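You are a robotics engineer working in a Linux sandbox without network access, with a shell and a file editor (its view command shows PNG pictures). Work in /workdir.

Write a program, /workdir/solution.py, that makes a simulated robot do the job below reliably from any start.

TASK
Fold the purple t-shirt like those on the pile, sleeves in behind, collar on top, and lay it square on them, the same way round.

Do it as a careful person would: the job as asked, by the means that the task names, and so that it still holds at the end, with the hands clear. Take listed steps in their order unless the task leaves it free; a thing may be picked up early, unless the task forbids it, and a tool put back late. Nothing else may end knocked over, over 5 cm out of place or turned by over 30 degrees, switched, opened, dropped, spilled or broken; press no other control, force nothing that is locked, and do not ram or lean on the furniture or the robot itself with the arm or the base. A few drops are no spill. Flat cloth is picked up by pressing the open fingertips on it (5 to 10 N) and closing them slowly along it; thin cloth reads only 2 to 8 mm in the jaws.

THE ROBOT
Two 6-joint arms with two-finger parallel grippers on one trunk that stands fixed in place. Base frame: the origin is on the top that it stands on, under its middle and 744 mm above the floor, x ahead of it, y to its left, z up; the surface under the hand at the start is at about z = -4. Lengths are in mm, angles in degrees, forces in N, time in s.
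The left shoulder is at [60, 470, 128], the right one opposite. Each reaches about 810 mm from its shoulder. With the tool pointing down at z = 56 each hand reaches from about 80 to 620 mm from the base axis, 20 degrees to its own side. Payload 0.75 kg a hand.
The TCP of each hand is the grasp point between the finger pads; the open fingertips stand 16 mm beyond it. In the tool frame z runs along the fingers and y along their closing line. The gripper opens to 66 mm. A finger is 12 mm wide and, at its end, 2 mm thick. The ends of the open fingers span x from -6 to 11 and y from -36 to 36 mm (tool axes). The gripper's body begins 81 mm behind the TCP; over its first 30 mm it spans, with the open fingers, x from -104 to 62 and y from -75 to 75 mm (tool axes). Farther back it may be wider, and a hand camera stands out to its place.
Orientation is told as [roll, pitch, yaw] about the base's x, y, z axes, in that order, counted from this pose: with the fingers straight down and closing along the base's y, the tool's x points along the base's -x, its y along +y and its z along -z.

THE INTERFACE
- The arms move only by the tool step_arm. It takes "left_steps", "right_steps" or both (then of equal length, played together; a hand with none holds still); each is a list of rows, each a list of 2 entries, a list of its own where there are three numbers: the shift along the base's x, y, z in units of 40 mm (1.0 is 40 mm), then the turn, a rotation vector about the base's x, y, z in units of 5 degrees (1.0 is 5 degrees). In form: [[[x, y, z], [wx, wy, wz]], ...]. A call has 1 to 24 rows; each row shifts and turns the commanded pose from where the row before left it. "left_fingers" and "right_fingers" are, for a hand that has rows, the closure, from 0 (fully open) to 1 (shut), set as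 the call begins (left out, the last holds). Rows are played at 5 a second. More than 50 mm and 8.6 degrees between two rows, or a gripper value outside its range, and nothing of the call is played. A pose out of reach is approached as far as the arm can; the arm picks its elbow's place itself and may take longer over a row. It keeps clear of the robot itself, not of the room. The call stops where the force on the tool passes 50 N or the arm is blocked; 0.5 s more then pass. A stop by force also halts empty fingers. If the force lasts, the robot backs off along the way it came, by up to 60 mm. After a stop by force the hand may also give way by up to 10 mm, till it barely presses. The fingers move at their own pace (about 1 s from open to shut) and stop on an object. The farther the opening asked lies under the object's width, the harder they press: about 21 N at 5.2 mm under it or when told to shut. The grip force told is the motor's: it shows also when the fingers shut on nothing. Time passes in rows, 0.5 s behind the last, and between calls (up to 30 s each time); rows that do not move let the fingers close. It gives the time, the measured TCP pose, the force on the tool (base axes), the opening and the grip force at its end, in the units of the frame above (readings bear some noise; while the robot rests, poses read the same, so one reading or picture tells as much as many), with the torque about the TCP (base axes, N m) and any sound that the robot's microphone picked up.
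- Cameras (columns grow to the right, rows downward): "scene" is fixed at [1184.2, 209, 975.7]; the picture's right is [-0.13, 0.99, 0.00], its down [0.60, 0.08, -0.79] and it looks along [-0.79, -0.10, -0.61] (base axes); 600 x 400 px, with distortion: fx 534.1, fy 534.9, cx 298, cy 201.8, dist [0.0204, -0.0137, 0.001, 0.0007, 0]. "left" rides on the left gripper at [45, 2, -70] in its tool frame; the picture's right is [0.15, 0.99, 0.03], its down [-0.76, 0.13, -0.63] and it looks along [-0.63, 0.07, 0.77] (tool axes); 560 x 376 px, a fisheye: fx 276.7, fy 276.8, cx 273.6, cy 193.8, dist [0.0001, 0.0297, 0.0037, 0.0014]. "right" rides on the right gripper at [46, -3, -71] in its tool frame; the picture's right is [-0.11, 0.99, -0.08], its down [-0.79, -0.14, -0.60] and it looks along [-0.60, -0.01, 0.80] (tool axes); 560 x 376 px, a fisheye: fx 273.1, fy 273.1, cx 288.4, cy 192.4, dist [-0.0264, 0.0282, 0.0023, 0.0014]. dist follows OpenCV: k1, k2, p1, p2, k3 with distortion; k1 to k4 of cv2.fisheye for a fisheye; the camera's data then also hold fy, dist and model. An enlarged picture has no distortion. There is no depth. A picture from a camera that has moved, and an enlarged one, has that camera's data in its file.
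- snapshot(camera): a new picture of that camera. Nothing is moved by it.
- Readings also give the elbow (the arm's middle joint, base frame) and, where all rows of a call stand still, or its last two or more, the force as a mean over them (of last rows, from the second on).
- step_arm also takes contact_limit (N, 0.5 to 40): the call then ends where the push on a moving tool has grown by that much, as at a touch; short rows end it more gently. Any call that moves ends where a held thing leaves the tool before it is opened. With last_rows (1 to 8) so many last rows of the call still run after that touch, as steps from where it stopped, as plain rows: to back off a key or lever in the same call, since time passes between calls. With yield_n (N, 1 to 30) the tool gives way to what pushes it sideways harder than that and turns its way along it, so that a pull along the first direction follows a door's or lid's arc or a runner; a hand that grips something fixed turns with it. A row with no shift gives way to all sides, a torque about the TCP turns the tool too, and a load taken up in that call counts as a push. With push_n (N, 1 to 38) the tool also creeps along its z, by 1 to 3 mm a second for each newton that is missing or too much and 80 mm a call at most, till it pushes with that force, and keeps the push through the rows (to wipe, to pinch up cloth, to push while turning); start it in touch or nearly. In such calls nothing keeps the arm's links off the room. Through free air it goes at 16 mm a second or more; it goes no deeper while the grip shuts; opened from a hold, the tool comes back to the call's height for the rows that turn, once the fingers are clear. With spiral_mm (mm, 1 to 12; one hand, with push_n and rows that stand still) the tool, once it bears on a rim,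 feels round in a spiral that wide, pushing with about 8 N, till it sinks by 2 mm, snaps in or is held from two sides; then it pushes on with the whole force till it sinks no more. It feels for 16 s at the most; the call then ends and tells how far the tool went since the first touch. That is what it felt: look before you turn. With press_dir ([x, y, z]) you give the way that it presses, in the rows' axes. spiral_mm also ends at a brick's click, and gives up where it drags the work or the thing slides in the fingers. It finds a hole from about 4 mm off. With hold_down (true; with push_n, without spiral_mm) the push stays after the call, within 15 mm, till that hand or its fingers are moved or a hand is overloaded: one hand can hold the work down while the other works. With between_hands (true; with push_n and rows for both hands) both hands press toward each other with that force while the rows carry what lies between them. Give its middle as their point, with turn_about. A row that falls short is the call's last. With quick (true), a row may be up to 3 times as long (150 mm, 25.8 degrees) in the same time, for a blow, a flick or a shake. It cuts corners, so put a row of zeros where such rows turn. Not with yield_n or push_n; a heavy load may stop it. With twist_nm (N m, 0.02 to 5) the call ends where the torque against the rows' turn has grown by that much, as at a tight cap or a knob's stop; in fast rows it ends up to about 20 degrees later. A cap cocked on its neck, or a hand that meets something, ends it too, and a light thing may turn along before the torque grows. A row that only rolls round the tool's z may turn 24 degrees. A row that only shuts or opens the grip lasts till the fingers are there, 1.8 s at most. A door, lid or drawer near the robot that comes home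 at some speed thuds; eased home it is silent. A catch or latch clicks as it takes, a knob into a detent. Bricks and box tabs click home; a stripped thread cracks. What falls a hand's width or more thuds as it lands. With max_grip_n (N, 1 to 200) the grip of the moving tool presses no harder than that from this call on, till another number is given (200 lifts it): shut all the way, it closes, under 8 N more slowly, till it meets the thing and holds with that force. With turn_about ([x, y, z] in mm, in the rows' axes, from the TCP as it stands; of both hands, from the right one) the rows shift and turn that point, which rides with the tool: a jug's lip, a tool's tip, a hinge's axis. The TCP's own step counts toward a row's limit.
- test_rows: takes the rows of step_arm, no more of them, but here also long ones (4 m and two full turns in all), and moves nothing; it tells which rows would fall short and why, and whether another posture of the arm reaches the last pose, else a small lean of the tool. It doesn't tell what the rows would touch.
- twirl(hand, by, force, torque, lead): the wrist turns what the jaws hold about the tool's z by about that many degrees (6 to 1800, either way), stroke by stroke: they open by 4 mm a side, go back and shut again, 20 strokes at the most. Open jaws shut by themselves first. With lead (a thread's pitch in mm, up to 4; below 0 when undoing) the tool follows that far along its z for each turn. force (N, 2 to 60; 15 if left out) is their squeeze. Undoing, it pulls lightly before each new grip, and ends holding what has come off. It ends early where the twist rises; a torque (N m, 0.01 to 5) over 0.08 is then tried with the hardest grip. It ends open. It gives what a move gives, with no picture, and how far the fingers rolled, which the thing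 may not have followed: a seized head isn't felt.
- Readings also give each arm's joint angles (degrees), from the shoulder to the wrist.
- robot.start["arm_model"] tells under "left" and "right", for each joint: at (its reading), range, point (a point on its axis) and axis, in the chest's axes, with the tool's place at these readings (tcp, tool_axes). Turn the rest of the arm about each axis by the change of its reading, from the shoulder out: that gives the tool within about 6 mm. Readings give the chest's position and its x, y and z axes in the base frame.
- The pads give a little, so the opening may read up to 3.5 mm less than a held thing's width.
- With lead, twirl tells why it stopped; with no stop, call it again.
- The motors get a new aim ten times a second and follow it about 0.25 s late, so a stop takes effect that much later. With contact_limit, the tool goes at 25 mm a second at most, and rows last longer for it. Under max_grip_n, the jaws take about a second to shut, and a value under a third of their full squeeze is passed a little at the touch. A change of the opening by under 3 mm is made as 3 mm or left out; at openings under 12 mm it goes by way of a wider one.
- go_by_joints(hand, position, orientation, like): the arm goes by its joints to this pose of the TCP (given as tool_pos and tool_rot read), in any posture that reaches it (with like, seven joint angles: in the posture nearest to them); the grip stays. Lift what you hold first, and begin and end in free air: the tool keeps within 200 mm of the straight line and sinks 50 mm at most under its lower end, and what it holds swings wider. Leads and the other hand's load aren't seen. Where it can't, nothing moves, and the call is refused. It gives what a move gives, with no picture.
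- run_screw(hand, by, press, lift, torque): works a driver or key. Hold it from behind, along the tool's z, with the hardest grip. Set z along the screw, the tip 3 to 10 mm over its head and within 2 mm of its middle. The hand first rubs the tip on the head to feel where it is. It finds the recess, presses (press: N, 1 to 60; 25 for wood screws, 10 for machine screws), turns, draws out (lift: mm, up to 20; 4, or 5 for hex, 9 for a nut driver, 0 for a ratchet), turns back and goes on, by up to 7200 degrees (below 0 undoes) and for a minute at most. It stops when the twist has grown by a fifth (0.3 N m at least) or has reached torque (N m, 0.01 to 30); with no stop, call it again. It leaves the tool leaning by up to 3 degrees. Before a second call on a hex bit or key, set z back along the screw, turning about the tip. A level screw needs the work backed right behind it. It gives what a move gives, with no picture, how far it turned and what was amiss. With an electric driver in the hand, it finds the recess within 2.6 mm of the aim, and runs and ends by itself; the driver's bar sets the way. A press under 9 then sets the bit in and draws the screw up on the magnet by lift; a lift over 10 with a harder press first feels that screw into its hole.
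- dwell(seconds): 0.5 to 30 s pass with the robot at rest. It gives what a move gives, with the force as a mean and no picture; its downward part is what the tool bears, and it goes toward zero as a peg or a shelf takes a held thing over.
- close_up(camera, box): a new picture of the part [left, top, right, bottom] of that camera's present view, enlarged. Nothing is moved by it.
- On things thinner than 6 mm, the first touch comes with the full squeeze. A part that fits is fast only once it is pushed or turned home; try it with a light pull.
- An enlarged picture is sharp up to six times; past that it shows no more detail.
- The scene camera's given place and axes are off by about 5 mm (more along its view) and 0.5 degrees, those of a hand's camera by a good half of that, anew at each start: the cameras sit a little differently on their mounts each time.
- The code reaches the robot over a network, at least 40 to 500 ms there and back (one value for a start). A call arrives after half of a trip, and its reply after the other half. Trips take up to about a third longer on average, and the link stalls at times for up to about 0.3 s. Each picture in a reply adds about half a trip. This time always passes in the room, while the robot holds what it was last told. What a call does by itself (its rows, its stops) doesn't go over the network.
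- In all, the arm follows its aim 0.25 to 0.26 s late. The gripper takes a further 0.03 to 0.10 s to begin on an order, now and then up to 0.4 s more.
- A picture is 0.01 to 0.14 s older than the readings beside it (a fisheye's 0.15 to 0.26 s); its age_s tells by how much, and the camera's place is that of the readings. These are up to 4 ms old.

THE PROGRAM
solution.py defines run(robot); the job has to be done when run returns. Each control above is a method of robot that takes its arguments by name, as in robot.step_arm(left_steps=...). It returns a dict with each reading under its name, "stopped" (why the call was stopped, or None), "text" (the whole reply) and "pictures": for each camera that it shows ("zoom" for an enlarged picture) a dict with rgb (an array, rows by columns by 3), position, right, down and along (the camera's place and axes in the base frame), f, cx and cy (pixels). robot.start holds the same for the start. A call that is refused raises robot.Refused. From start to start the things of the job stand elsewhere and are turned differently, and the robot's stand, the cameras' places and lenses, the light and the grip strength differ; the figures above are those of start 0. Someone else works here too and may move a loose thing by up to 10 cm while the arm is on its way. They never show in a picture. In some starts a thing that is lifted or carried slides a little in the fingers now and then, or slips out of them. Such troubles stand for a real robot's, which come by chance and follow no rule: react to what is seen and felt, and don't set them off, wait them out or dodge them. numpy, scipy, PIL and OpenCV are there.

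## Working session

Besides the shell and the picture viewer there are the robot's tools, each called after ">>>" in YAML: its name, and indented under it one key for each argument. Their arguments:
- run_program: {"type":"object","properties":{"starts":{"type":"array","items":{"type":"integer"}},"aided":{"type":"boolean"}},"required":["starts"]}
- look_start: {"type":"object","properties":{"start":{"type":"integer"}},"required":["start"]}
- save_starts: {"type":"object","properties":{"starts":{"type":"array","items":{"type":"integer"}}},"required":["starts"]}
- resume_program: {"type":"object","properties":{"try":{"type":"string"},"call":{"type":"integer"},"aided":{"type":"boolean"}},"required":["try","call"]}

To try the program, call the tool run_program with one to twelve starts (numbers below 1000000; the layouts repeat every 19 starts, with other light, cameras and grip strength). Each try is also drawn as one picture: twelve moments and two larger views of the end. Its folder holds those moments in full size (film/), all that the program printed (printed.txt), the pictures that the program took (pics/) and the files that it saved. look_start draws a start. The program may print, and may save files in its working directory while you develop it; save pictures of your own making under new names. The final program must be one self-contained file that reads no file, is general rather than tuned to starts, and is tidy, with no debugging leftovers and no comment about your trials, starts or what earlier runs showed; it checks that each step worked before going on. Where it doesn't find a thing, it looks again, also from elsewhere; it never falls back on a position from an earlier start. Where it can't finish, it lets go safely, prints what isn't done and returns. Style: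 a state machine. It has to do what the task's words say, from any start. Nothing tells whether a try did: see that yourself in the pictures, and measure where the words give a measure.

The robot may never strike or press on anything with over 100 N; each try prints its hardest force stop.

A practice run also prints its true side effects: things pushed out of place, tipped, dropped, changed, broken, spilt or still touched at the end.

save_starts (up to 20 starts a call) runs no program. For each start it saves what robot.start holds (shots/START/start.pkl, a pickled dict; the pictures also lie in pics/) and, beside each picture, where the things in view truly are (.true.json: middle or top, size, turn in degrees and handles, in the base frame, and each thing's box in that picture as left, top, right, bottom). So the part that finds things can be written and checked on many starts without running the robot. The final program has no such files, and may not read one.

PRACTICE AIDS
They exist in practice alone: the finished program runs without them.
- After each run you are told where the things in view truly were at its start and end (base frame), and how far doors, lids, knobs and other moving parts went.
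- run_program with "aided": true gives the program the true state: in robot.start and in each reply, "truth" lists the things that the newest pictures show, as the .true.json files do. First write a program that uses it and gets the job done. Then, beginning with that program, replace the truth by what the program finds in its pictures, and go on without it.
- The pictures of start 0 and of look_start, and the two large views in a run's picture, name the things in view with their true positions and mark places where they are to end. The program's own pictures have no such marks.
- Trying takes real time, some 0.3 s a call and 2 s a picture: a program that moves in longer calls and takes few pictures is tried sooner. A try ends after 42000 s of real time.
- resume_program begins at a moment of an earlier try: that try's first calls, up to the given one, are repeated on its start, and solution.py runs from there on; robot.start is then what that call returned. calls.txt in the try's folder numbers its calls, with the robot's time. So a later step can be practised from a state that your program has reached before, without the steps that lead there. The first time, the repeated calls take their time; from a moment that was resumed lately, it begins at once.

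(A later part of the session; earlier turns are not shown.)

```bash
cd /workdir; cat shots/520/pics/000_scene.true.json; echo; sed -n 1,130p solution.py; sed -n 370,800p solution.py
```

```text
{"time_s": 0.0, "things": [{"name": "purple t-shirt", "centre": [225.0, 194.0, 24.0], "corners": [[110.0, 215.0, 4.0], [173.0, 108.0, 30.0], [335.0, 117.0, 6.0], [244.0, 307.0, 6.0]], "top_z": 72.0, "own_corners": [[244.0, 190.0, 0.0], [202.0, 243.0, 0.0], [176.0, 275.0, 4.0], [300.0, 130.0, 0.0]], "lies_open": 0.24, "neck": [210.0, 308.0, 0.0], "box": [158, 242, 279, 360]}, {"name": "folded t-shirt", "centre": [309.0, -325.0, 30.0], "size": [189.0, 229.0, 21.0], "yaw": -56.0, "tilt": 0, "foot_top_z": [20.0, 40.0], "box": [390, 163, 489, 231]}, {"name": "folded t-shirt", "centre": [315.0, -320.0, 9.0], "size": [189.0, 229.0, 21.0], "yaw": -59.0, "tilt": 0, "foot_top_z": [-4.0, 21.0], "box": [385, 176, 453, 239]}]}
"""Fold the purple t-shirt and lay it on the pile.

The hands' cameras are first calibrated on the robot's own feet. The shirt is then hung from both hands
and drawn onto the table until it lies flat; its sides are folded onto its back and its hem onto its
shoulders; and it is turned front up as it is drawn onto the pile. `Job` is the state machine: each
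step is followed by a look, and what has come out badly is done again.
"""
import collections
import itertools

import cv2
import numpy as np
from scipy import ndimage
from scipy.optimize import minimize
from scipy.spatial import cKDTree
from scipy.spatial.transform import Rotation

HANDS = ("left", "right")
SIDE = {"left": 1.0, "right": -1.0}
UP = np.array([0.0, 0.0, 1.0])
TABLE_Z, PILE_TOP = -4.0, 37.0


class Setback(Exception):
    """A step did not work out; the state machine lets go and looks again."""


class GiveUp(Exception):
    """The job cannot be finished."""


# ---------------------------------------------------------------- geometry

def norm(v):
    return np.linalg.norm(v, axis=-1)


def unit(v):
    v = np.asarray(v, float)
    return v / np.maximum(norm(v), 1e-9)[..., None]


def heading(angle):
    a = np.radians(angle)
    return np.stack([np.cos(a), np.sin(a)], -1)


def bearing(v):
    v = np.asarray(v, float)
    return np.degrees(np.arctan2(v[..., 1], v[..., 0]))


def wrap(angle, period=360.0):
    return (angle + period / 2) % period - period / 2


def left_of(v):
    v = np.asarray(v, float)
    return np.stack([-v[..., 1], v[..., 0]], -1)


def at_height(xy, z):
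    xy = np.asarray(xy, float)[..., :2]
    return np.concatenate([xy, np.broadcast_to(z, xy.shape[:-1])[..., None]], -1)


def rotation(vector):
    return Rotation.from_rotvec(vector, degrees=True).as_matrix()


def turn_between(first, second):
    return Rotation.from_matrix(second @ np.swapaxes(first, -1, -2)).as_rotvec(degrees=True)


class Frame:
    """A place and a direction on the table. For a shirt, the first axis runs toward the collar."""

    def __init__(self, origin, angle):
        self.origin = np.array(origin[:2], float)
        self.angle = float(angle)
        self.along = heading(angle)
        self.across = left_of(self.along)

    def to_table(self, points):
        return self.origin + np.asarray(points, float) @ np.array([self.along, self.across])

    def to_local(self, points):
        return (np.asarray(points, float) - self.origin) @ np.array([self.along, self.across]).T


# -------------------------------------------------------------------- arms
# A pose is [x, y, z, yaw, lean x, lean y]: the point between the fingertips, the hand's turn
# about the vertical, and the way and the angle by which the fingers lean from straight down.

UPPER_ARM, FOREARM, HAND, FINGERTIP = 306.0, 300.0, 200.0, np.array([2.5, 0.0, 16.0])
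FULL_OPENING, FARTHEST, LONGEST_SPAN = 66.0, 800.0, 596.0
ROW_UNITS, ROW_LIMITS = np.array([[40.0], [5.0]]), np.array([49.5, 8.5])
FINGERS_DOWN = np.diag([-1.0, 1.0, -1.0])
POLE_FOOT_RADIUS = 54.0
PLATE = np.array([[-155.0, 365.0, -20.0], [165.0, 575.0, 0.0]])
# Upright cylinders that the hands keep out of: x, |y|, radius, top. The pole, then an arm's foot.
POSTS = np.array([[0, 0, 68, 100], [0, 0, 38, 1000], [60, 470, 120, 100], [60, 470, 80, 160]], float)
# Balls that cover a hand: x, y, z in the tool frame, and radius.
HAND_BALLS = np.array([
    [2, 20, 4, 14], [2, -20, 4, 14], [2, 30, -40, 24], [2, -30, -40, 24], [0, 48, -102, 32],
    [0, -48, -102, 32], [45, 0, -80, 22], [-72, 0, -108, 38], [-10, 0, -150, 45],
    [0, 0, -200, 45]], float)
LEANS = np.vstack([[0.0, 0.0]] + [size * heading(np.arange(0, 360, 360 / count)) for size, count in
                                  ((8, 8), (16, 12), (24, 16), (32, 18), (40, 20), (48, 24),
                                   (56, 24), (64, 24), (74, 24), (86, 24))])


def tool_of(pose):
    """TCP and tool axes for one pose or many."""
    pose = np.asarray(pose, float)
    axes = (rotation(at_height(-left_of(pose[..., 4:6]), 0.0))
            @ rotation(pose[..., 3:4] * UP) @ FINGERS_DOWN)
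    return pose[..., :3] - axes @ FINGERTIP, axes


def clearance(points):
    """Distance from the pole, the arms' feet and their plates, less the margin that they need."""
    points = np.stack([points[..., 0], abs(points[..., 1]), points[..., 2]], -1)
    beside = norm(points[..., None, :2] - POSTS[:, :2]) - POSTS[:, 2]
    above = points[..., 2:] - POSTS[:, 3]
    posts = np.hypot(np.maximum(beside + 30, 0), np.maximum(above + 30, 0)).min(-1) - 30
    return np.minimum(posts, norm(points - np.clip(points, *PLATE)) - 29)


class Arm:
    def shift(self, shifts, **options):
        self.move([{hand: self.pose(hand) + np.r_[by, 0, 0, 0] for hand, by in shifts.items()}],
                  lead=False, **options)


# ----------------------------------------------------------------- cameras

def sample(image, pixels):
    """The image's values at these pixels; NaN outside it."""
    shape = pixels.shape[:-1]
    pixels = pixels.astype(np.float32).reshape(shape[0], -1, 2)
    values = cv2.remap(image, pixels, None, cv2.INTER_LINEAR, borderValue=(np.nan,) * 4)
    return values.reshape(shape + image.shape[2:])


class View:
    """A fixed camera's picture, with its colours as fractions of the table's white."""

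    def __init__(self, picture, white=None):
        self.picture = picture
        self.position = np.array(picture["position"], float)
        self.axes = np.array([picture[key] for key in ("right", "down", "along")], float).T
        image = cv2.GaussianBlur(np.asarray(picture["rgb"], np.float32), (0, 0), 0.7)
        self.white = self.table_white(image) if white is None else white
        self.colours = image / self.white

    def table_white(self, image):
        table = at_height(np.stack(np.mgrid[-100:380:12, -650:650:12], -1), 0.0)
        seen = sample(image, self.project(table)).reshape(-1, 3)
        seen = seen[np.isfinite(seen[:, 0])]
        grey = seen.min(1)
        return np.median(seen[grey >= 0.8 * np.percentile(grey, 92)], 0)

    def camera(self, nudge=0.0):
        return self.position, self.axes

    def radius(self, angle):
        """How far from the picture's middle, in focal lengths, a ray at this angle lands."""
        k1, k2, _, _, k3 = self.picture["dist"]
        return np.tan(angle) * np.polyval([k3, k2, k1, 1.0], np.tan(angle) ** 2)

    def project(self, points, nudge=0.0):
        position, axes = self.camera(nudge)
        local = (points - position) @ axes
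        off_axis = np.maximum(norm(local[..., :2]), 1e-9)
        scale = self.radius(np.arctan2(off_axis, local[..., 2])) / off_axis
        lens = self.picture
        return local[..., :2] * scale[..., None] * [lens["f"], lens["fy"]] + [lens["cx"], lens["cy"]]


class HandView(View):
    """A picture from the fisheye camera on a hand."""

    def __init__(self, picture, arm, reading, white=None):
        self.arm = arm
        self.basis = np.vstack(arm.error_basis(*arm.read_tool(reading), np.array(picture["position"])))
        super().__init__(picture, white)

    def camera(self, nudge=0.0):
        change = self.basis @ self.arm.errors + nudge
        return self.position + change[3:], rotation(change[:3]) @ self.axes

    def radius(self, angle):
        return angle * np.polyval([*self.picture["dist"][::-1], 1.0], angle ** 2)


def own_edges():
    """Points and outward normals along the rims of the robot's foot plates and of its pole."""
    edges = [np.r_[POLE_FOOT_RADIUS * way, way] for way in heading(np.arange(0, 360, 8))]
    (back, inner, _), (front, outer, _) = PLATE
    for side in SIDE.values():
        edges += [(x, side * y, 0, side * way) for x in np.arange(back + 10, front - 5, 10)
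                  for y, way in ((inner, -1), (outer, 1))]
        edges += [(front, side * y, 1, 0) for y in np.arange(inner + 10, outer - 5, 8)]
    edges = np.array(edges, float)
    return at_height(edges[:, :2], 0.0), at_height(edges[:, 2:], 0.0)


def match_edges(view, brightness, reach):
    """Rim points that show within `reach` pixels, their normals in the picture and their offsets."""
    points, normals = own_edges()
    pixels = view.project(points)
    across = left_of(unit(view.project(points + np.cross(normals, UP)) - pixels))
    across *= np.sign(((view.project(points + normals) - pixels) * across).sum(1))[:, None]
    offsets = np.arange(-reach - 2, reach + 2.1, 0.5)
    profile = sample(brightness, pixels[:, None] + offsets[:, None] * across[:, None])
    rise = (profile[:, 8:] - profile[:, :-8] + profile[:, 6:-2] - profile[:, 2:-6]) / 2
    rise = np.nan_to_num(np.where(profile[:, 8:] > 0.5, rise, 0))
    offsets = offsets[4:-4]
    best = (rise * (1 - 0.3 * (offsets / reach) ** 2)).argmax(1)
    facing = (unit((view.camera()[0] - points)[:, :2]) * normals[:, :2]).sum(1) > 0.1
    found = ((rise.max(1) > 0.2) & (abs(offsets[best]) < reach)
             & (facing | (norm(points) > 2 * POLE_FOOT_RADIUS)))
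    return points[found], across[found], offsets[best][found]


def calibrate(arm, views):
    """Fit the arm's errors so that the robot's own plates and pole show where they are.

    Gives the number of rim points that then agree with the pictures.
    """
    arm.errors = np.zeros_like(arm.errors)
    images = [view.colours.min(2) for view in views]
    fingers = ndimage.binary_dilation(np.max(images, 0) < 0.55, iterations=3)
    images = [np.where(fingers, np.float32("nan"), image) for image in images]
    for reach in (26, 22, 18, 14, 10, 8, 6, 4, 3, 3):
        slopes, misses = [], []
        for view, image in zip(views, images):
            points, across, offsets = match_edges(view, image, reach)
            pixels = view.project(points)
            moves = [((view.project(points, nudge) - pixels) * across).sum(1) for nudge in 0.1 * np.eye(6)]
            slopes.append(np.transpose(moves) / 0.1 @ view.basis)
            misses.append(offsets)
        slopes, misses = np.vstack(slopes), np.concatenate(misses)
        step = np.zeros_like(arm.errors)
        for _ in range(4):
            weights = 0.25 / (1 + (4 * (misses - slopes @ step) / reach) ** 2) * (3 / reach) ** 2
            step = np.linalg.solve((slopes.T * weights) @ slopes + np.diag(Arm.ERROR_SPREAD ** -2),
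                                   slopes.T @ (weights * misses) - arm.errors / Arm.ERROR_SPREAD ** 2)
        arm.errors = arm.errors + step
    return int((abs(misses - slopes @ step) < 1).sum())


# ---------------------------------------------------- the table from above

CELL = 2.0
GRID = np.stack(np.mgrid[-160:680:CELL, -600:600:CELL], -1)


def cells(points):
    return ((np.asarray(points, float) - GRID[0, 0]) / CELL)[..., ::-1]


def value_at(image, points):
    return ndimage.map_coordinates(image, np.moveaxis(cells(points)[..., ::-1], -1, 0),
                                   order=1, mode="nearest")


def disc(radius):
    return cv2.getStructuringElement(cv2.MORPH_ELLIPSE, (2 * int(radius / CELL) + 1,) * 2)


def morph(mask, operation, radius):
    return cv2.morphologyEx(mask.astype(np.uint8), operation, disc(radius)) > 0


def largest(mask):
    labels, count = ndimage.label(mask)
    return labels == 1 + np.bincount(labels.ravel())[1:].argmax() if count else mask


def area(mask):
    return mask.sum() * CELL ** 2


def depth_inside(mask):
    """Distance from the mask's rim: positive inside, negative outside."""
    inside, outside = (cv2.distanceTransform(m.astype(np.uint8), cv2.DIST_L2, 5) for m in (mask, ~mask))
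    return np.where(mask, inside - 0.5, 0.5 - outside) * CELL


def outline(mask):
    """The mask's rim as evenly spaced points, anticlockwise."""
    contours, _ = cv2.findContours(mask.astype(np.uint8), cv2.RETR_EXTERNAL, cv2.CHAIN_APPROX_NONE)
    rim = max(contours, key=len)[:, 0, ::-1] * CELL + GRID[0, 0]
    return resample(ndimage.gaussian_filter1d(rim, 1.5, axis=0, mode="wrap"), 4.0)


def resample(polygon, spacing):
    closed = np.vstack([polygon, polygon[:1]])
    way = np.r_[0, np.cumsum(norm(np.diff(closed, axis=0)))]
    return np.stack([np.interp(np.arange(0, way[-1], spacing), way, c) for c in closed.T], -1)


def is_purple(colours):
    red, green, blue = np.moveaxis(colours, -1, 0)
    return ((red + blue) / 2 - green > 0.02 + 0.13 * green) & (np.minimum(red, blue) > 1.06 * green)


def is_coloured(colours):
    return colours.max(-1) > 1.3 * colours.min(-1) + 0.04


def purple_patches(colours):
    purple = morph(morph(is_purple(colours), cv2.MORPH_OPEN, 4), cv2.MORPH_CLOSE, 4)
    return ndimage.binary_fill_holes(purple)


def slide_of(view, mask, about, radius, heights, reach, expected=(0.0, 0.0)):
    """By how much the shirt's mask has to be shifted to lie, about this place, where a view shows it.

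    The heights are those of the cloth's underside and top.
    """
    levels = [np.nan_to_num(sample(view.colours, view.project(at_height(GRID + expected, z)))) for z in heights]
    evidence = np.min([np.where(purple_patches(colours), 1.0, -1.0 * (colours.min(-1) > 0.45))
                       for colours in levels], 0)[::2, ::2]
    weights = np.exp(-(norm(GRID[::2, ::2] - about) / radius) ** 2)
    near = weights > 0.08
    offsets = np.stack(np.mgrid[-reach:reach + 1:CELL, -reach:reach + 1:CELL], -1).reshape(-1, 2)
    inside = value_at((depth_inside(mask) / 4).clip(-1, 1), GRID[::2, ::2][near] - offsets[:, None])
    agreement = inside @ (evidence * weights)[near] / weights.sum()
    return expected + offsets[(agreement - (norm(offsets) / reach / 5) ** 2).argmax()]


class Overhead:
    """Pictures laid together on a level plane: each place from the nearest camera that sees it."""

    def __init__(self, views, height):
        points = at_height(GRID, height)
        self.colours = np.zeros(points.shape, np.float32)
        self.seen = np.zeros(points.shape[:2], bool)
        self.bare = np.zeros(points.shape[:2], bool)
        self.brightest = np.full(points.shape[:2], np.nan, np.float32)
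        nearest = np.full(points.shape[:2], np.inf)
        for view in views:
            colours = sample(view.colours, view.project(points))
            self.brightest = np.fmax(self.brightest, colours.min(-1))
            colours = np.nan_to_num(colours)
            plain = ~is_coloured(colours) & ~is_purple(colours)
            dark = morph(plain & (colours.max(-1) < 0.5), cv2.MORPH_OPEN, 8)
            free = ~morph(dark, cv2.MORPH_DILATE, 10)
            distance = np.where(free, norm(GRID - view.camera()[0][:2]), 1e6)
            better = distance < nearest - 20
            self.colours[better], nearest[better] = colours[better], distance[better]
            self.seen |= free
            self.bare |= free & ~morph(purple_patches(colours), cv2.MORPH_DILATE, 10)

    def shirt(self):
        return ndimage.binary_fill_holes(largest(purple_patches(self.colours) & ~self.bare))

    def printed(self, shirt):
        return morph(shirt & ~is_purple(self.colours) & (self.colours.max(-1) > 0.6), cv2.MORPH_OPEN, 4)

    def creases(self, shirt, neck):
        """How unevenly the plain cloth away from the neck is shaded, in thousandths."""
        plain = ((depth_inside(shirt) > 16) & (norm(GRID - neck) > 80)
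                 & ~morph(self.printed(shirt), cv2.MORPH_DILATE, 8))
        shade = np.log(self.colours.sum(-1) + 0.02) * plain
        fine, coarse = (ndimage.gaussian_filter(shade, blur)[plain] / ndimage.gaussian_filter(1.0 * plain, blur)[plain]
                        for blur in (1, 5))
        return 1000 * np.std(fine - coarse) if plain.any() else np.inf

    def emblem(self, shirt):
        """The yellow middle of the print on the shirt's front, or None if it does not show."""
        red, green, blue = np.moveaxis(self.colours, -1, 0)
        yellow = (green > 1.2 * blue + 0.03) & (green > 0.72 * red) & (red > 0.45)
        yellow = largest(yellow & morph(shirt, cv2.MORPH_CLOSE, 40))
        return GRID[yellow].mean(0) if area(yellow) > 60 else None

    def tints(self, edge):
        """The colours on the table, less their grey."""
        on_table = (edge.to_local(GRID)[..., 0] < 5) & (GRID[..., 0] > -90) & (abs(GRID[..., 1]) < 520) & self.seen
        return (self.colours - self.colours.mean(-1, keepdims=True)) * on_table[..., None]

    def pile_tint(self, edge):
        """The tint of the uppermost garment that is not purple; none if there is no such garment."""
        tints = self.tints(edge)
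        garments = is_coloured(self.colours) & ~is_purple(self.colours) & tints.any(-1)
        garments = largest(morph(garments, cv2.MORPH_OPEN, 8))
        return np.median(tints[garments], 0) if garments.any() else np.zeros(3)

    def pile(self, edge, tint):
        tints = self.tints(edge)
        alike = (tints @ tint > 0.45 * tint @ tint) & (unit(tints) @ unit(tint) > 0.8)
        return ndimage.binary_fill_holes(largest(morph(alike, cv2.MORPH_OPEN, 4)))

    def front_edge(self):
        """A frame on the table's far edge, pointing off the table."""
        ahead = np.arange(320.0, 640.0, CELL)
        local = np.stack(np.meshgrid(ahead, np.arange(-400.0, 400.0, 10.0), indexing="ij"), -1)
        best, edge = 0.06, Frame([ahead[-1], 0], 0)
        for angle in np.arange(-15, 15.1, 0.5):
            profile = sample(self.brightest, cells(Frame([0, 0], angle).to_table(local)))
            drop = np.nan_to_num(profile[:-4] - profile[4:]).clip(0, 0.3).mean(1)
            if drop.max() > best:
                best, edge = drop.max(), Frame(heading(angle) * ahead[drop.argmax() + 2], angle)
        return edge


# --------------------------------------------------------------- the shirt
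# Places on the shirt are [from the hem toward the collar, to the left of its middle line].

HALF_PATTERN = np.array([[0, 150], [243, 152], [245, 195], [328, 239], [392, 135], [427, 50]], float)
PATTERN = resample(np.vstack([HALF_PATTERN * [1, -1], [415, 0], HALF_PATTERN[::-1]]), 4.0)
LANDMARKS = np.array([[305.0, 0.0], HALF_PATTERN[1], HALF_PATTERN[1] * [1, -1]])  # print, armpits
FLAT_AREA = cv2.contourArea(PATTERN.astype(np.float32))


def outward_normals(rim):
    return -left_of(unit(np.roll(rim, -2, 0) - np.roll(rim, 2, 0)))


def turning(rim):
    """By how many degrees a rim turns left about each of its points."""
    return wrap(bearing(np.roll(rim, -5, 0) - rim) - bearing(rim - np.roll(rim, 5, 0)))


class Shirt:
    """The T-shirt's pattern, laid and bent so that it explains as much of an outline as it can."""

    KNOTS = np.stack(np.mgrid[0:421:140, -210:211:140], -1).reshape(-1, 2)

    def __init__(self, mask, emblem, edge, angles=range(0, 360, 15), pattern=PATTERN):
        self.mask, self.emblem, self.pattern = mask, emblem, pattern
        rim = outline(mask)
        on_table = edge.to_local(rim)[:, 0] < 5
        self.rim, self.normals = rim[on_table], outward_normals(rim)[on_table]
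        self.notches = rim[on_table & (turning(rim) < -40)]
        fits = [self.bend_pattern(frame) for frame in self.likely_frames(angles)]
        self.score, self.frame, self.bends = max(fits, key=lambda fit: fit[0])

    def likely_frames(self, angles):
        """For each direction, where the unbent pattern fits best."""
        step = 4.0
        plane = np.stack(np.mgrid[-300:740:step, -520:520:step], -1)
        distance, nearest = cKDTree(self.pattern).query(plane)
        normals = outward_normals(self.pattern)[nearest]
        outside = np.where(((plane - self.pattern[nearest]) * normals).sum(-1) > 0, distance, 0)
        closeness, overhang = np.exp(-(distance / 16) ** 2), np.clip(outside - 12, 0, 60) / 25
        middles = np.stack(np.mgrid[100:331:10, -110:111:10], -1).reshape(-1, 1, 2)
        middle = GRID[self.mask].mean(0)
        for angle in angles:
            frame = Frame(middle, angle)
            index = ((frame.to_local(self.rim[::3]) + middles - plane[0, 0]) / step).round().astype(int)
            i, j = np.moveaxis(index.clip(0, len(plane) - 1), -1, 0)
            alike = (normals[i, j] * frame.to_local(middle + self.normals[::3])).sum(-1).clip(0) ** 6
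            score = 12 * (closeness[i, j] * alike - overhang[i, j]).sum(1)
            score += self.landmark_score(frame.to_table(LANDMARKS - middles))
            yield Frame(frame.to_table(-middles[score.argmax(), 0]), angle)

    def landmark_score(self, landmarks):
        score = 0.0
        if len(self.notches):
            misses = cKDTree(self.notches).query(landmarks[..., 1:, :])[0]
            score += 140 * np.exp(-(misses / 22) ** 2).sum(-1)
        if self.emblem is not None:
            score -= 3 * norm(landmarks[..., 0, :] - self.emblem).clip(0, 150)
        return score

    def basis(self, places):
        places = np.asarray(places, float)
        bumps = 9 * np.exp(-(norm(places[..., None, :] - self.KNOTS) / 140) ** 2)
        return np.concatenate([bumps, 0.05 * (places - [220, 0]), 25 + 0 * places[..., :1]], -1)

    def bend_pattern(self, frame):
        basis = self.basis(self.pattern)
        bends = np.zeros((basis.shape[1], 2))
        for reach in (24, 20, 16, 14, 12, 10, 8, 8):
            laid = frame.to_table(self.pattern) + basis @ bends
            tree = cKDTree(np.hstack([laid, 2 * reach * outward_normals(laid)]))
            distance, nearest = tree.query(np.hstack([self.rim, 2 * reach * self.normals]))
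            weights = np.exp(-0.5 * (distance / reach) ** 2)
            slopes = (basis[nearest][..., None] * self.normals[:, None]).reshape(len(nearest), -1)
            misses = ((self.rim - frame.to_table(self.pattern[nearest])) * self.normals).sum(1)
            bends = np.linalg.solve((slopes.T * weights) @ slopes + 60 * np.eye(slopes.shape[1]),
                                    slopes.T @ (weights * misses)).reshape(-1, 2)
        polygon = laid.astype(np.float32)
        outside = np.array([-cv2.pointPolygonTest(polygon, tuple(point), True) for point in self.rim])
        score = 4 * (weights.sum() - np.clip(outside - 8, 0, 60).sum() / 25) - 4 * (bends ** 2).sum()
        score += self.landmark_score(frame.to_table(LANDMARKS) + self.basis(LANDMARKS) @ bends)
        return score, frame, bends

    def place(self, places):
        """Where places of the pattern lie on the table."""
        return self.frame.to_table(places) + self.basis(places) @ self.bends

    def shows(self, place, radius):
        """The share of the pattern's rim about this place that lies on the outline."""
        laid = self.place(self.pattern[norm(self.pattern - place) < radius])
        return (cKDTree(self.rim).query(laid)[0] < 9).mean()


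class Oblong:
    """The rectangle that a folded garment's outline keeps to; its frame is at its middle."""

    def __init__(self, mask, toward=None):
        self.rim = outline(mask)
        normals = outward_normals(self.rim)
        angle = np.degrees(np.angle(np.exp(4j * np.radians(bearing(normals))).sum())) / 4
        if toward is None:
            toward = bearing(np.linalg.eigh(np.cov(GRID[mask].T))[1][:, 1])
        frame = Frame(GRID[mask].mean(0), toward + wrap(angle - toward, 90))
        local, facing = frame.to_local(self.rim), frame.to_local(frame.origin + normals)
        low, high = (np.array([np.median(local[way * facing[:, axis] > 0.7, axis]) for axis in (0, 1)])
                     for way in (-1, 1))
        self.frame = Frame(frame.to_table((low + high) / 2), frame.angle)
        self.size = high - low

    def extents(self, frame):
        """How far the outline reaches from a frame's origin: backward and right, then forward and left."""
        local = frame.to_local(self.rim)
        return np.array([-local.min(0), local.max(0)])

    def bulges(self):
        return self.extents(self.frame) - self.size / 2

    def beyond(self, points):
        """How far points lie outside it."""
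        return (abs(self.frame.to_local(points)) - self.size / 2).max(-1)


def collar_strength(overhead, oblong):
    """How clearly a collar's dark arc shows at the end toward which the oblong points."""
    shade = np.log(overhead.colours.sum(-1) + 0.05)
    turns = np.radians(np.arange(-55, 56, 5))
    best = 0.0
    for radius, aside in itertools.product((45, 55, 70), (-10, -5, 0, 5, 10)):
        arc = np.stack([radius * (1 - np.cos(turns)), radius * np.sin(turns) + aside], -1)
        depths = np.stack([oblong.size[0] / 2 - np.arange(32, 96, 2), np.zeros(32)], -1)
        profile = value_at(shade, oblong.frame.to_table(depths[:, None] + arc)).mean(1)
        best = max(best, (np.minimum(profile[:-10], profile[10:]) - profile[5:-5]).max())
    return best


def neck_of(mask, frame, reach=45):
    """How far to the left of the frame's axis the neck's notch shows in the outline."""
    across, ahead = np.arange(-reach - 72, reach + 73, 3.0), np.arange(0.0, 300.0)
    inside = value_at(depth_inside(mask), frame.to_table(np.stack(np.meshgrid(ahead, across), -1))) > 0
    profiles = np.lib.stride_tricks.sliding_window_view((inside * ahead).max(1), 49)
    offsets = np.linspace(-72, 72, 49)
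    misses = (profiles - np.interp(abs(offsets), [0, 25, 48, 72], [0, 3, 13, 3])).T
    trend = np.vander(offsets, 2)
    misses = (misses - trend @ np.linalg.lstsq(trend, misses, rcond=None)[0]).std(0)
    return across[24 + misses.argmin()]


# ---------------------------------------------------------- handling cloth

PINCH_OPENING, RELEASE_OPENING, PINCH_FORCE, GRIPS = 43.0, 30.0, 9.0, (17.0, 14.0)
HOVER, TAUT = 110.0, 3.5
```

```bash
cd /workdir; sed -n 130,370p solution.py
```

```text
class Arm:
    """One arm's geometry, and the model of how its true pose differs from its readings."""

    # Spreads of six joint offsets, two sags, and the camera's turn and shift on its bracket.
    ERROR_SPREAD = np.array([0.7, 0.7, 1.0, 3.0, 2.0, 3.0, 0.4, 0.4] + [0.3] * 3 + [2.0] * 3)
    # By how many degrees friction holds each joint back, and weight bends the shoulder and the elbow.
    FRICTION, SAG = np.array([0.25, 1.0, 0.55, 0.3, 0.3, 0.3]), np.array([0.8, 0.2])

    def __init__(self, name, start):
        self.name = name
        self.shoulder = np.add(start["arm_model"][name]["point"][1], start["chest position"])
        self.errors = np.zeros(len(self.ERROR_SPREAD))
        self.lead = np.zeros(6)
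        self.take_over(start)

    def read_tool(self, reading):
        turned = Rotation.from_euler("xyz", reading[self.name + "_tool_rot"], degrees=True)
        return np.array(reading[self.name + "_tool_pos"], float), turned.as_matrix() @ FINGERS_DOWN

    def true_pose(self, reading):
        tcp, axes = self.displaced(*self.read_tool(reading), self.errors[:8])
        lean = unit(axes[:2, 2]) * np.degrees(np.arccos(np.clip(-axes[2, 2], -1, 1)))
        yaw = bearing((rotation(at_height(left_of(lean), 0.0)) @ axes)[:2, 1]) - 90
        rough = bearing(tcp - HAND * axes[:, 2] - self.shoulder) - reading[self.name + "_joint angles"][-1]
        return np.r_[tcp + axes @ FINGERTIP, rough + wrap(yaw - rough), lean]

    def take_over(self, reading):
        """Go on from where the arm is read to be."""
        self.commanded = self.read_tool(reading)
        self.pose = self.true_pose(reading)

    def take_back(self, rows, reading):
        """Forget rows that were not played."""
        for shift, turn in rows[::-1] * ROW_UNITS:
            self.commanded = self.commanded[0] - shift, rotation(-turn) @ self.commanded[1]
        self.pose = self.true_pose(reading)

    def elbow_and_wrist(self, tcp, axes):
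        wrist = tcp - HAND * axes[..., 2]
        span = wrist - self.shoulder
        length = norm(span)
        cosine = (length ** 2 + UPPER_ARM ** 2 - FOREARM ** 2) / (2 * length * UPPER_ARM)
        rise = np.arcsin(span[..., 2] / length) + np.arccos(np.clip(cosine, -1, 1))
        upper = at_height(unit(span[..., :2]) * np.cos(rise)[..., None], np.sin(rise))
        return self.shoulder + UPPER_ARM * upper, wrist

    def error_basis(self, tcp, axes, point):
        """Turn (degrees) and shift (mm) at a point of the hand for a unit of each error."""
        elbow, wrist = self.elbow_and_wrist(tcp, axes)
        hinge = unit(np.cross(UP, wrist - self.shoulder))
        forearm = unit(wrist - elbow)
        load = (wrist + tcp) / 2
        joints = [(UP, self.shoulder), (hinge, self.shoulder), (hinge, elbow), (forearm, wrist),
                  (unit(np.cross(forearm, axes[:, 2])), wrist), (axes[:, 2], wrist),
                  (hinge * norm((load - self.shoulder)[:2]) / 500, self.shoulder),
                  (hinge * norm((load - elbow)[:2]) / 300, elbow)]
        turns = [axis for axis, _ in joints] + list(axes.T) + [np.zeros(3)] * 3
        shifts = [np.radians(np.cross(axis, point - pivot)) for axis, pivot in joints]
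        return np.array(turns).T, np.array(shifts + [np.zeros(3)] * 3 + list(axes.T)).T

    def displaced(self, tcp, axes, offsets):
        """The tool after six joint offsets and two sags."""
        turns, shifts = self.error_basis(tcp, axes, tcp)
        return tcp + shifts[:, :8] @ offsets, rotation(turns[:, :8] @ offsets) @ axes

    def step_to(self, pose, lead):
        """The shift and the turn of the command that bring the true tool to this pose."""
        (old_tcp, old_axes), (tcp, axes) = tool_of(self.pose), tool_of(pose)
        if lead:
            joints = np.vstack(self.error_basis(tcp, axes, tcp))[:, :6]
            moved = np.linalg.pinv(joints) @ np.r_[turn_between(old_axes, axes), tcp - old_tcp]
            self.lead = (self.lead + 2 * moved).clip(-self.FRICTION, self.FRICTION)
        old_tcp, old_axes = self.commanded
        tcp, axes = self.displaced(tcp, axes, np.r_[self.lead, -self.SAG] - self.errors[:8])
        # An arm that is stretched straight may snap through to the wrong side of its elbow.
        span = tcp - HAND * axes[:, 2] - self.shoulder
        tcp = tcp - unit(span) * max(0.0, norm(span) - LONGEST_SPAN - 4)
        self.pose, self.commanded = pose, (tcp, axes)
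        return np.array([tcp - old_tcp, turn_between(old_axes, axes)])

    def balls(self, poses):
        """Middles and radii of balls that cover the hand and the forearm."""
        tcp, axes = tool_of(poses)
        elbow, wrist = self.elbow_and_wrist(tcp, axes)
        hand = tcp[:, None] + np.einsum("nij,bj->nbi", axes, HAND_BALLS[:, :3])
        forearm = wrist[:, None] + np.linspace(0.17, 1, 6)[:, None] * (elbow - wrist)[:, None]
        return np.concatenate([hand, forearm], 1), np.r_[HAND_BALLS[:, 3], [38.0] * 6]

    def strain(self, poses):
        """How far poses pass the joints' limits or come too near the pole, the feet or the table."""
        tcp, axes = tool_of(poses)
        elbow, wrist = self.elbow_and_wrist(tcp, axes)
        span, forearm, fingers = wrist - self.shoulder, unit(wrist - elbow), axes[..., 2]
        bend = np.degrees(np.arccos(np.clip((forearm * fingers).sum(-1), -1, 1)))
        hinge = unit(np.cross(forearm, fingers))
        twist = np.degrees(np.arccos(np.clip((hinge * unit(np.cross(UP, span))).sum(-1), -1, 1)))
        roll = np.degrees(np.arctan2(-(hinge * axes[..., 0]).sum(-1), (hinge * axes[..., 1]).sum(-1)))
        rough = poses[:, 3] - bearing(span)
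        roll = rough + wrap(roll - rough)
        middles, radii = self.balls(poses)
        excess = [norm(span) - LONGEST_SPAN, 175 - norm(span), 35 - norm(span[:, :2]), bend - 118, 14 - bend,
                  52 + self.shoulder[2] - elbow[:, 2], twist - 95, abs(roll) - 166,
                  (radii - clearance(middles))[:, :14].max(-1), (radii + 12 - middles[..., 2])[:, 4:].max(-1)]
        return np.maximum(excess, 0).sum(0)


class Hands:
    """Plans and plays the motions of both arms, in true coordinates."""

    def __init__(self, robot):
        self.robot = robot
        self.reading = robot.start
        self.arms = {hand: Arm(hand, robot.start) for hand in HANDS}
        self.pile = None

    def pose(self, hand):
        return self.arms[hand].pose.copy()

    def tip(self, hand):
        return self.arms[hand].true_pose(self.reading)[:3]

    def force(self, hand):
        return np.array(self.reading[hand + "_wrist_force"], float)

    def gap(self, hand):
        return self.reading[hand + "_finger_gap"]

    def strain(self, hand, poses):
        """The arm's strain, and how far the hand would reach into the pile."""
        strain = self.arms[hand].strain(poses)
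        if self.pile:
            middles, radii = self.arms[hand].balls(poses)
            apart = np.hypot((self.pile.beyond(middles[..., :2]) - 20).clip(0),
                             (middles[..., 2] - PILE_TOP).clip(0))
            strain += (radii + 4 - apart)[:, 4:].max(-1).clip(0)
        return strain

    def crowding(self, left_poses, right_poses):
        """By how much each left pose comes too near each right one."""
        left, radii = self.arms["left"].balls(left_poses)
        right, _ = self.arms["right"].balls(right_poses)
        apart = norm(left[:, None, :, None] - right[None, :, None]) - radii[:, None] - radii
        return np.maximum(18 - apart.min((2, 3)), 0)

    def choose(self, options, last=None):
        """The cheapest poses that go together, from {hand: (poses, costs)}; and their cost.

        With the poses that come before them, the middle of the way from there counts too.
        """
        def on_the_way(hand, poses):
            return [poses, (poses + last[hand]) / 2] if last else [poses]

        short = {}
        for hand in HANDS:
            poses, costs = options.get(hand, (self.pose(hand)[None], np.zeros(1)))
            if hand in options:
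                costs = costs + 30 * sum(self.strain(hand, each) for each in on_the_way(hand, poses))
            order = np.argsort(costs)[:130]
            short[hand] = poses[order], costs[order]
        for count in (1, 30, 130):
            (left, left_cost), (right, right_cost) = ((p[:count], c[:count]) for p, c in short.values())
            crowding = sum(map(self.crowding, on_the_way("left", left), on_the_way("right", right)))
            if not crowding.min():
                break
        crossing = (left[:, 5:] - right[:, 5]).clip(0)
        total = left_cost[:, None] + right_cost + 30 * crowding + 0.5 * crossing
        i, j = np.unravel_index(total.argmin(), total.shape)
        chosen = {"left": left[i], "right": right[j]}
        return {hand: chosen[hand] for hand in options}, total[i, j]

    def trouble(self, poses):
        """Zero if the arms can take these poses together."""
        both = [poses.get(hand, self.pose(hand))[None] for hand in HANDS]
        return self.crowding(*both)[0, 0] + sum(
            self.strain(hand, pose[None])[0] for hand, pose in poses.items())

    def within_reach(self, stop):
        """The stop, shifted as a whole toward an arm for which it is too far."""
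        for hand in list(stop):
            span = stop[hand][:3] - self.arms[hand].shoulder
            back = unit(span[:2]) * max(0, norm(span) - FARTHEST)
            stop = {each: pose - np.r_[back, 0, 0, 0, 0] for each, pose in stop.items()}
        return stop

    def route(self, stops, start=None):
        """Poses for stops given as {hand: pose}, leaning otherwise only where needed; and their cost."""
        last = {hand: self.pose(hand) for hand in HANDS}
        last.update(start or {})
        route, total = [], 0.0
        for stop in stops:
            options = {}
            for hand, place in stop.items():
                leans = np.vstack([LEANS, last[hand][4:], place[4:]])
                poses = np.hstack([np.tile(place[:4], (len(leans), 1)), leans])
                options[hand] = poses, norm(leans - place[4:]) + 0.7 * norm(leans - last[hand][4:])
            poses, cost = self.choose(options, last)
            route.append(poses)
            last.update(poses)
            total += cost
        return route, total / len(stops)

    def move(self, route, pace=45.0, opening=None, rest=0, lead=True, **options):
        """Go through poses at `pace` mm a row (one value, or one a leg), then stand for `rest` rows."""
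        hands, quick = list(route[0]), bool(np.max(pace) > 48)
        arms, rows = [self.arms[hand] for hand in hands], []
        for poses, stride in zip(route, np.broadcast_to(pace, len(route))):
            starts, ends = np.array([arm.pose for arm in arms]), np.array([poses[hand] for hand in hands])
            legs = ends - starts
            count = max(1, *norm(legs[:, :3]) / stride, *norm(legs[:, 3:]) / (18 if quick else 7.5))
            for between in np.linspace(starts, ends, int(np.ceil(count)) + 1)[1:]:
                row = np.array([arm.step_to(pose, lead) for arm, pose in zip(arms, between)])
                parts = 1 + int((norm(row) / ROW_LIMITS).max() / (3 if quick else 1))
                rows += [row / ROW_UNITS / parts] * parts
        rows = np.array(rows + [0 * rows[0]] * rest)
        if opening is not None:
            options.update({hand + "_fingers": 1 - opening / FULL_OPENING for hand in hands})
        if quick:
            options["quick"] = True
        for first in range(0, len(rows), 24):
            steps = {hand + "_steps": rows[first:first + 24, i].tolist() for i, hand in enumerate(hands)}
            try:
                self.reading = self.robot.step_arm(**steps, **options)
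            except self.robot.Refused as refusal:
                self.abandon(hands, rows[first:], [], refusal)
            stopped = self.reading["stopped"]
            short = [hand for hand in hands if stopped or hand + " hand out of reach" in self.reading["text"]]
            if short:
                self.abandon(hands, rows[first + 24:], short, stopped or "a pose was out of reach")

    def abandon(self, hands, rows, halted, reason):
        for i, hand in enumerate(hands):
            if hand in halted:
                self.arms[hand].take_over(self.reading)
            else:
                self.arms[hand].take_back(rows[:, i], self.reading)
        raise Setback(reason)

    def go(self, stops, **options):
        self.move(self.route(stops)[0], **options)

    def shift(self, shifts, **options):
```

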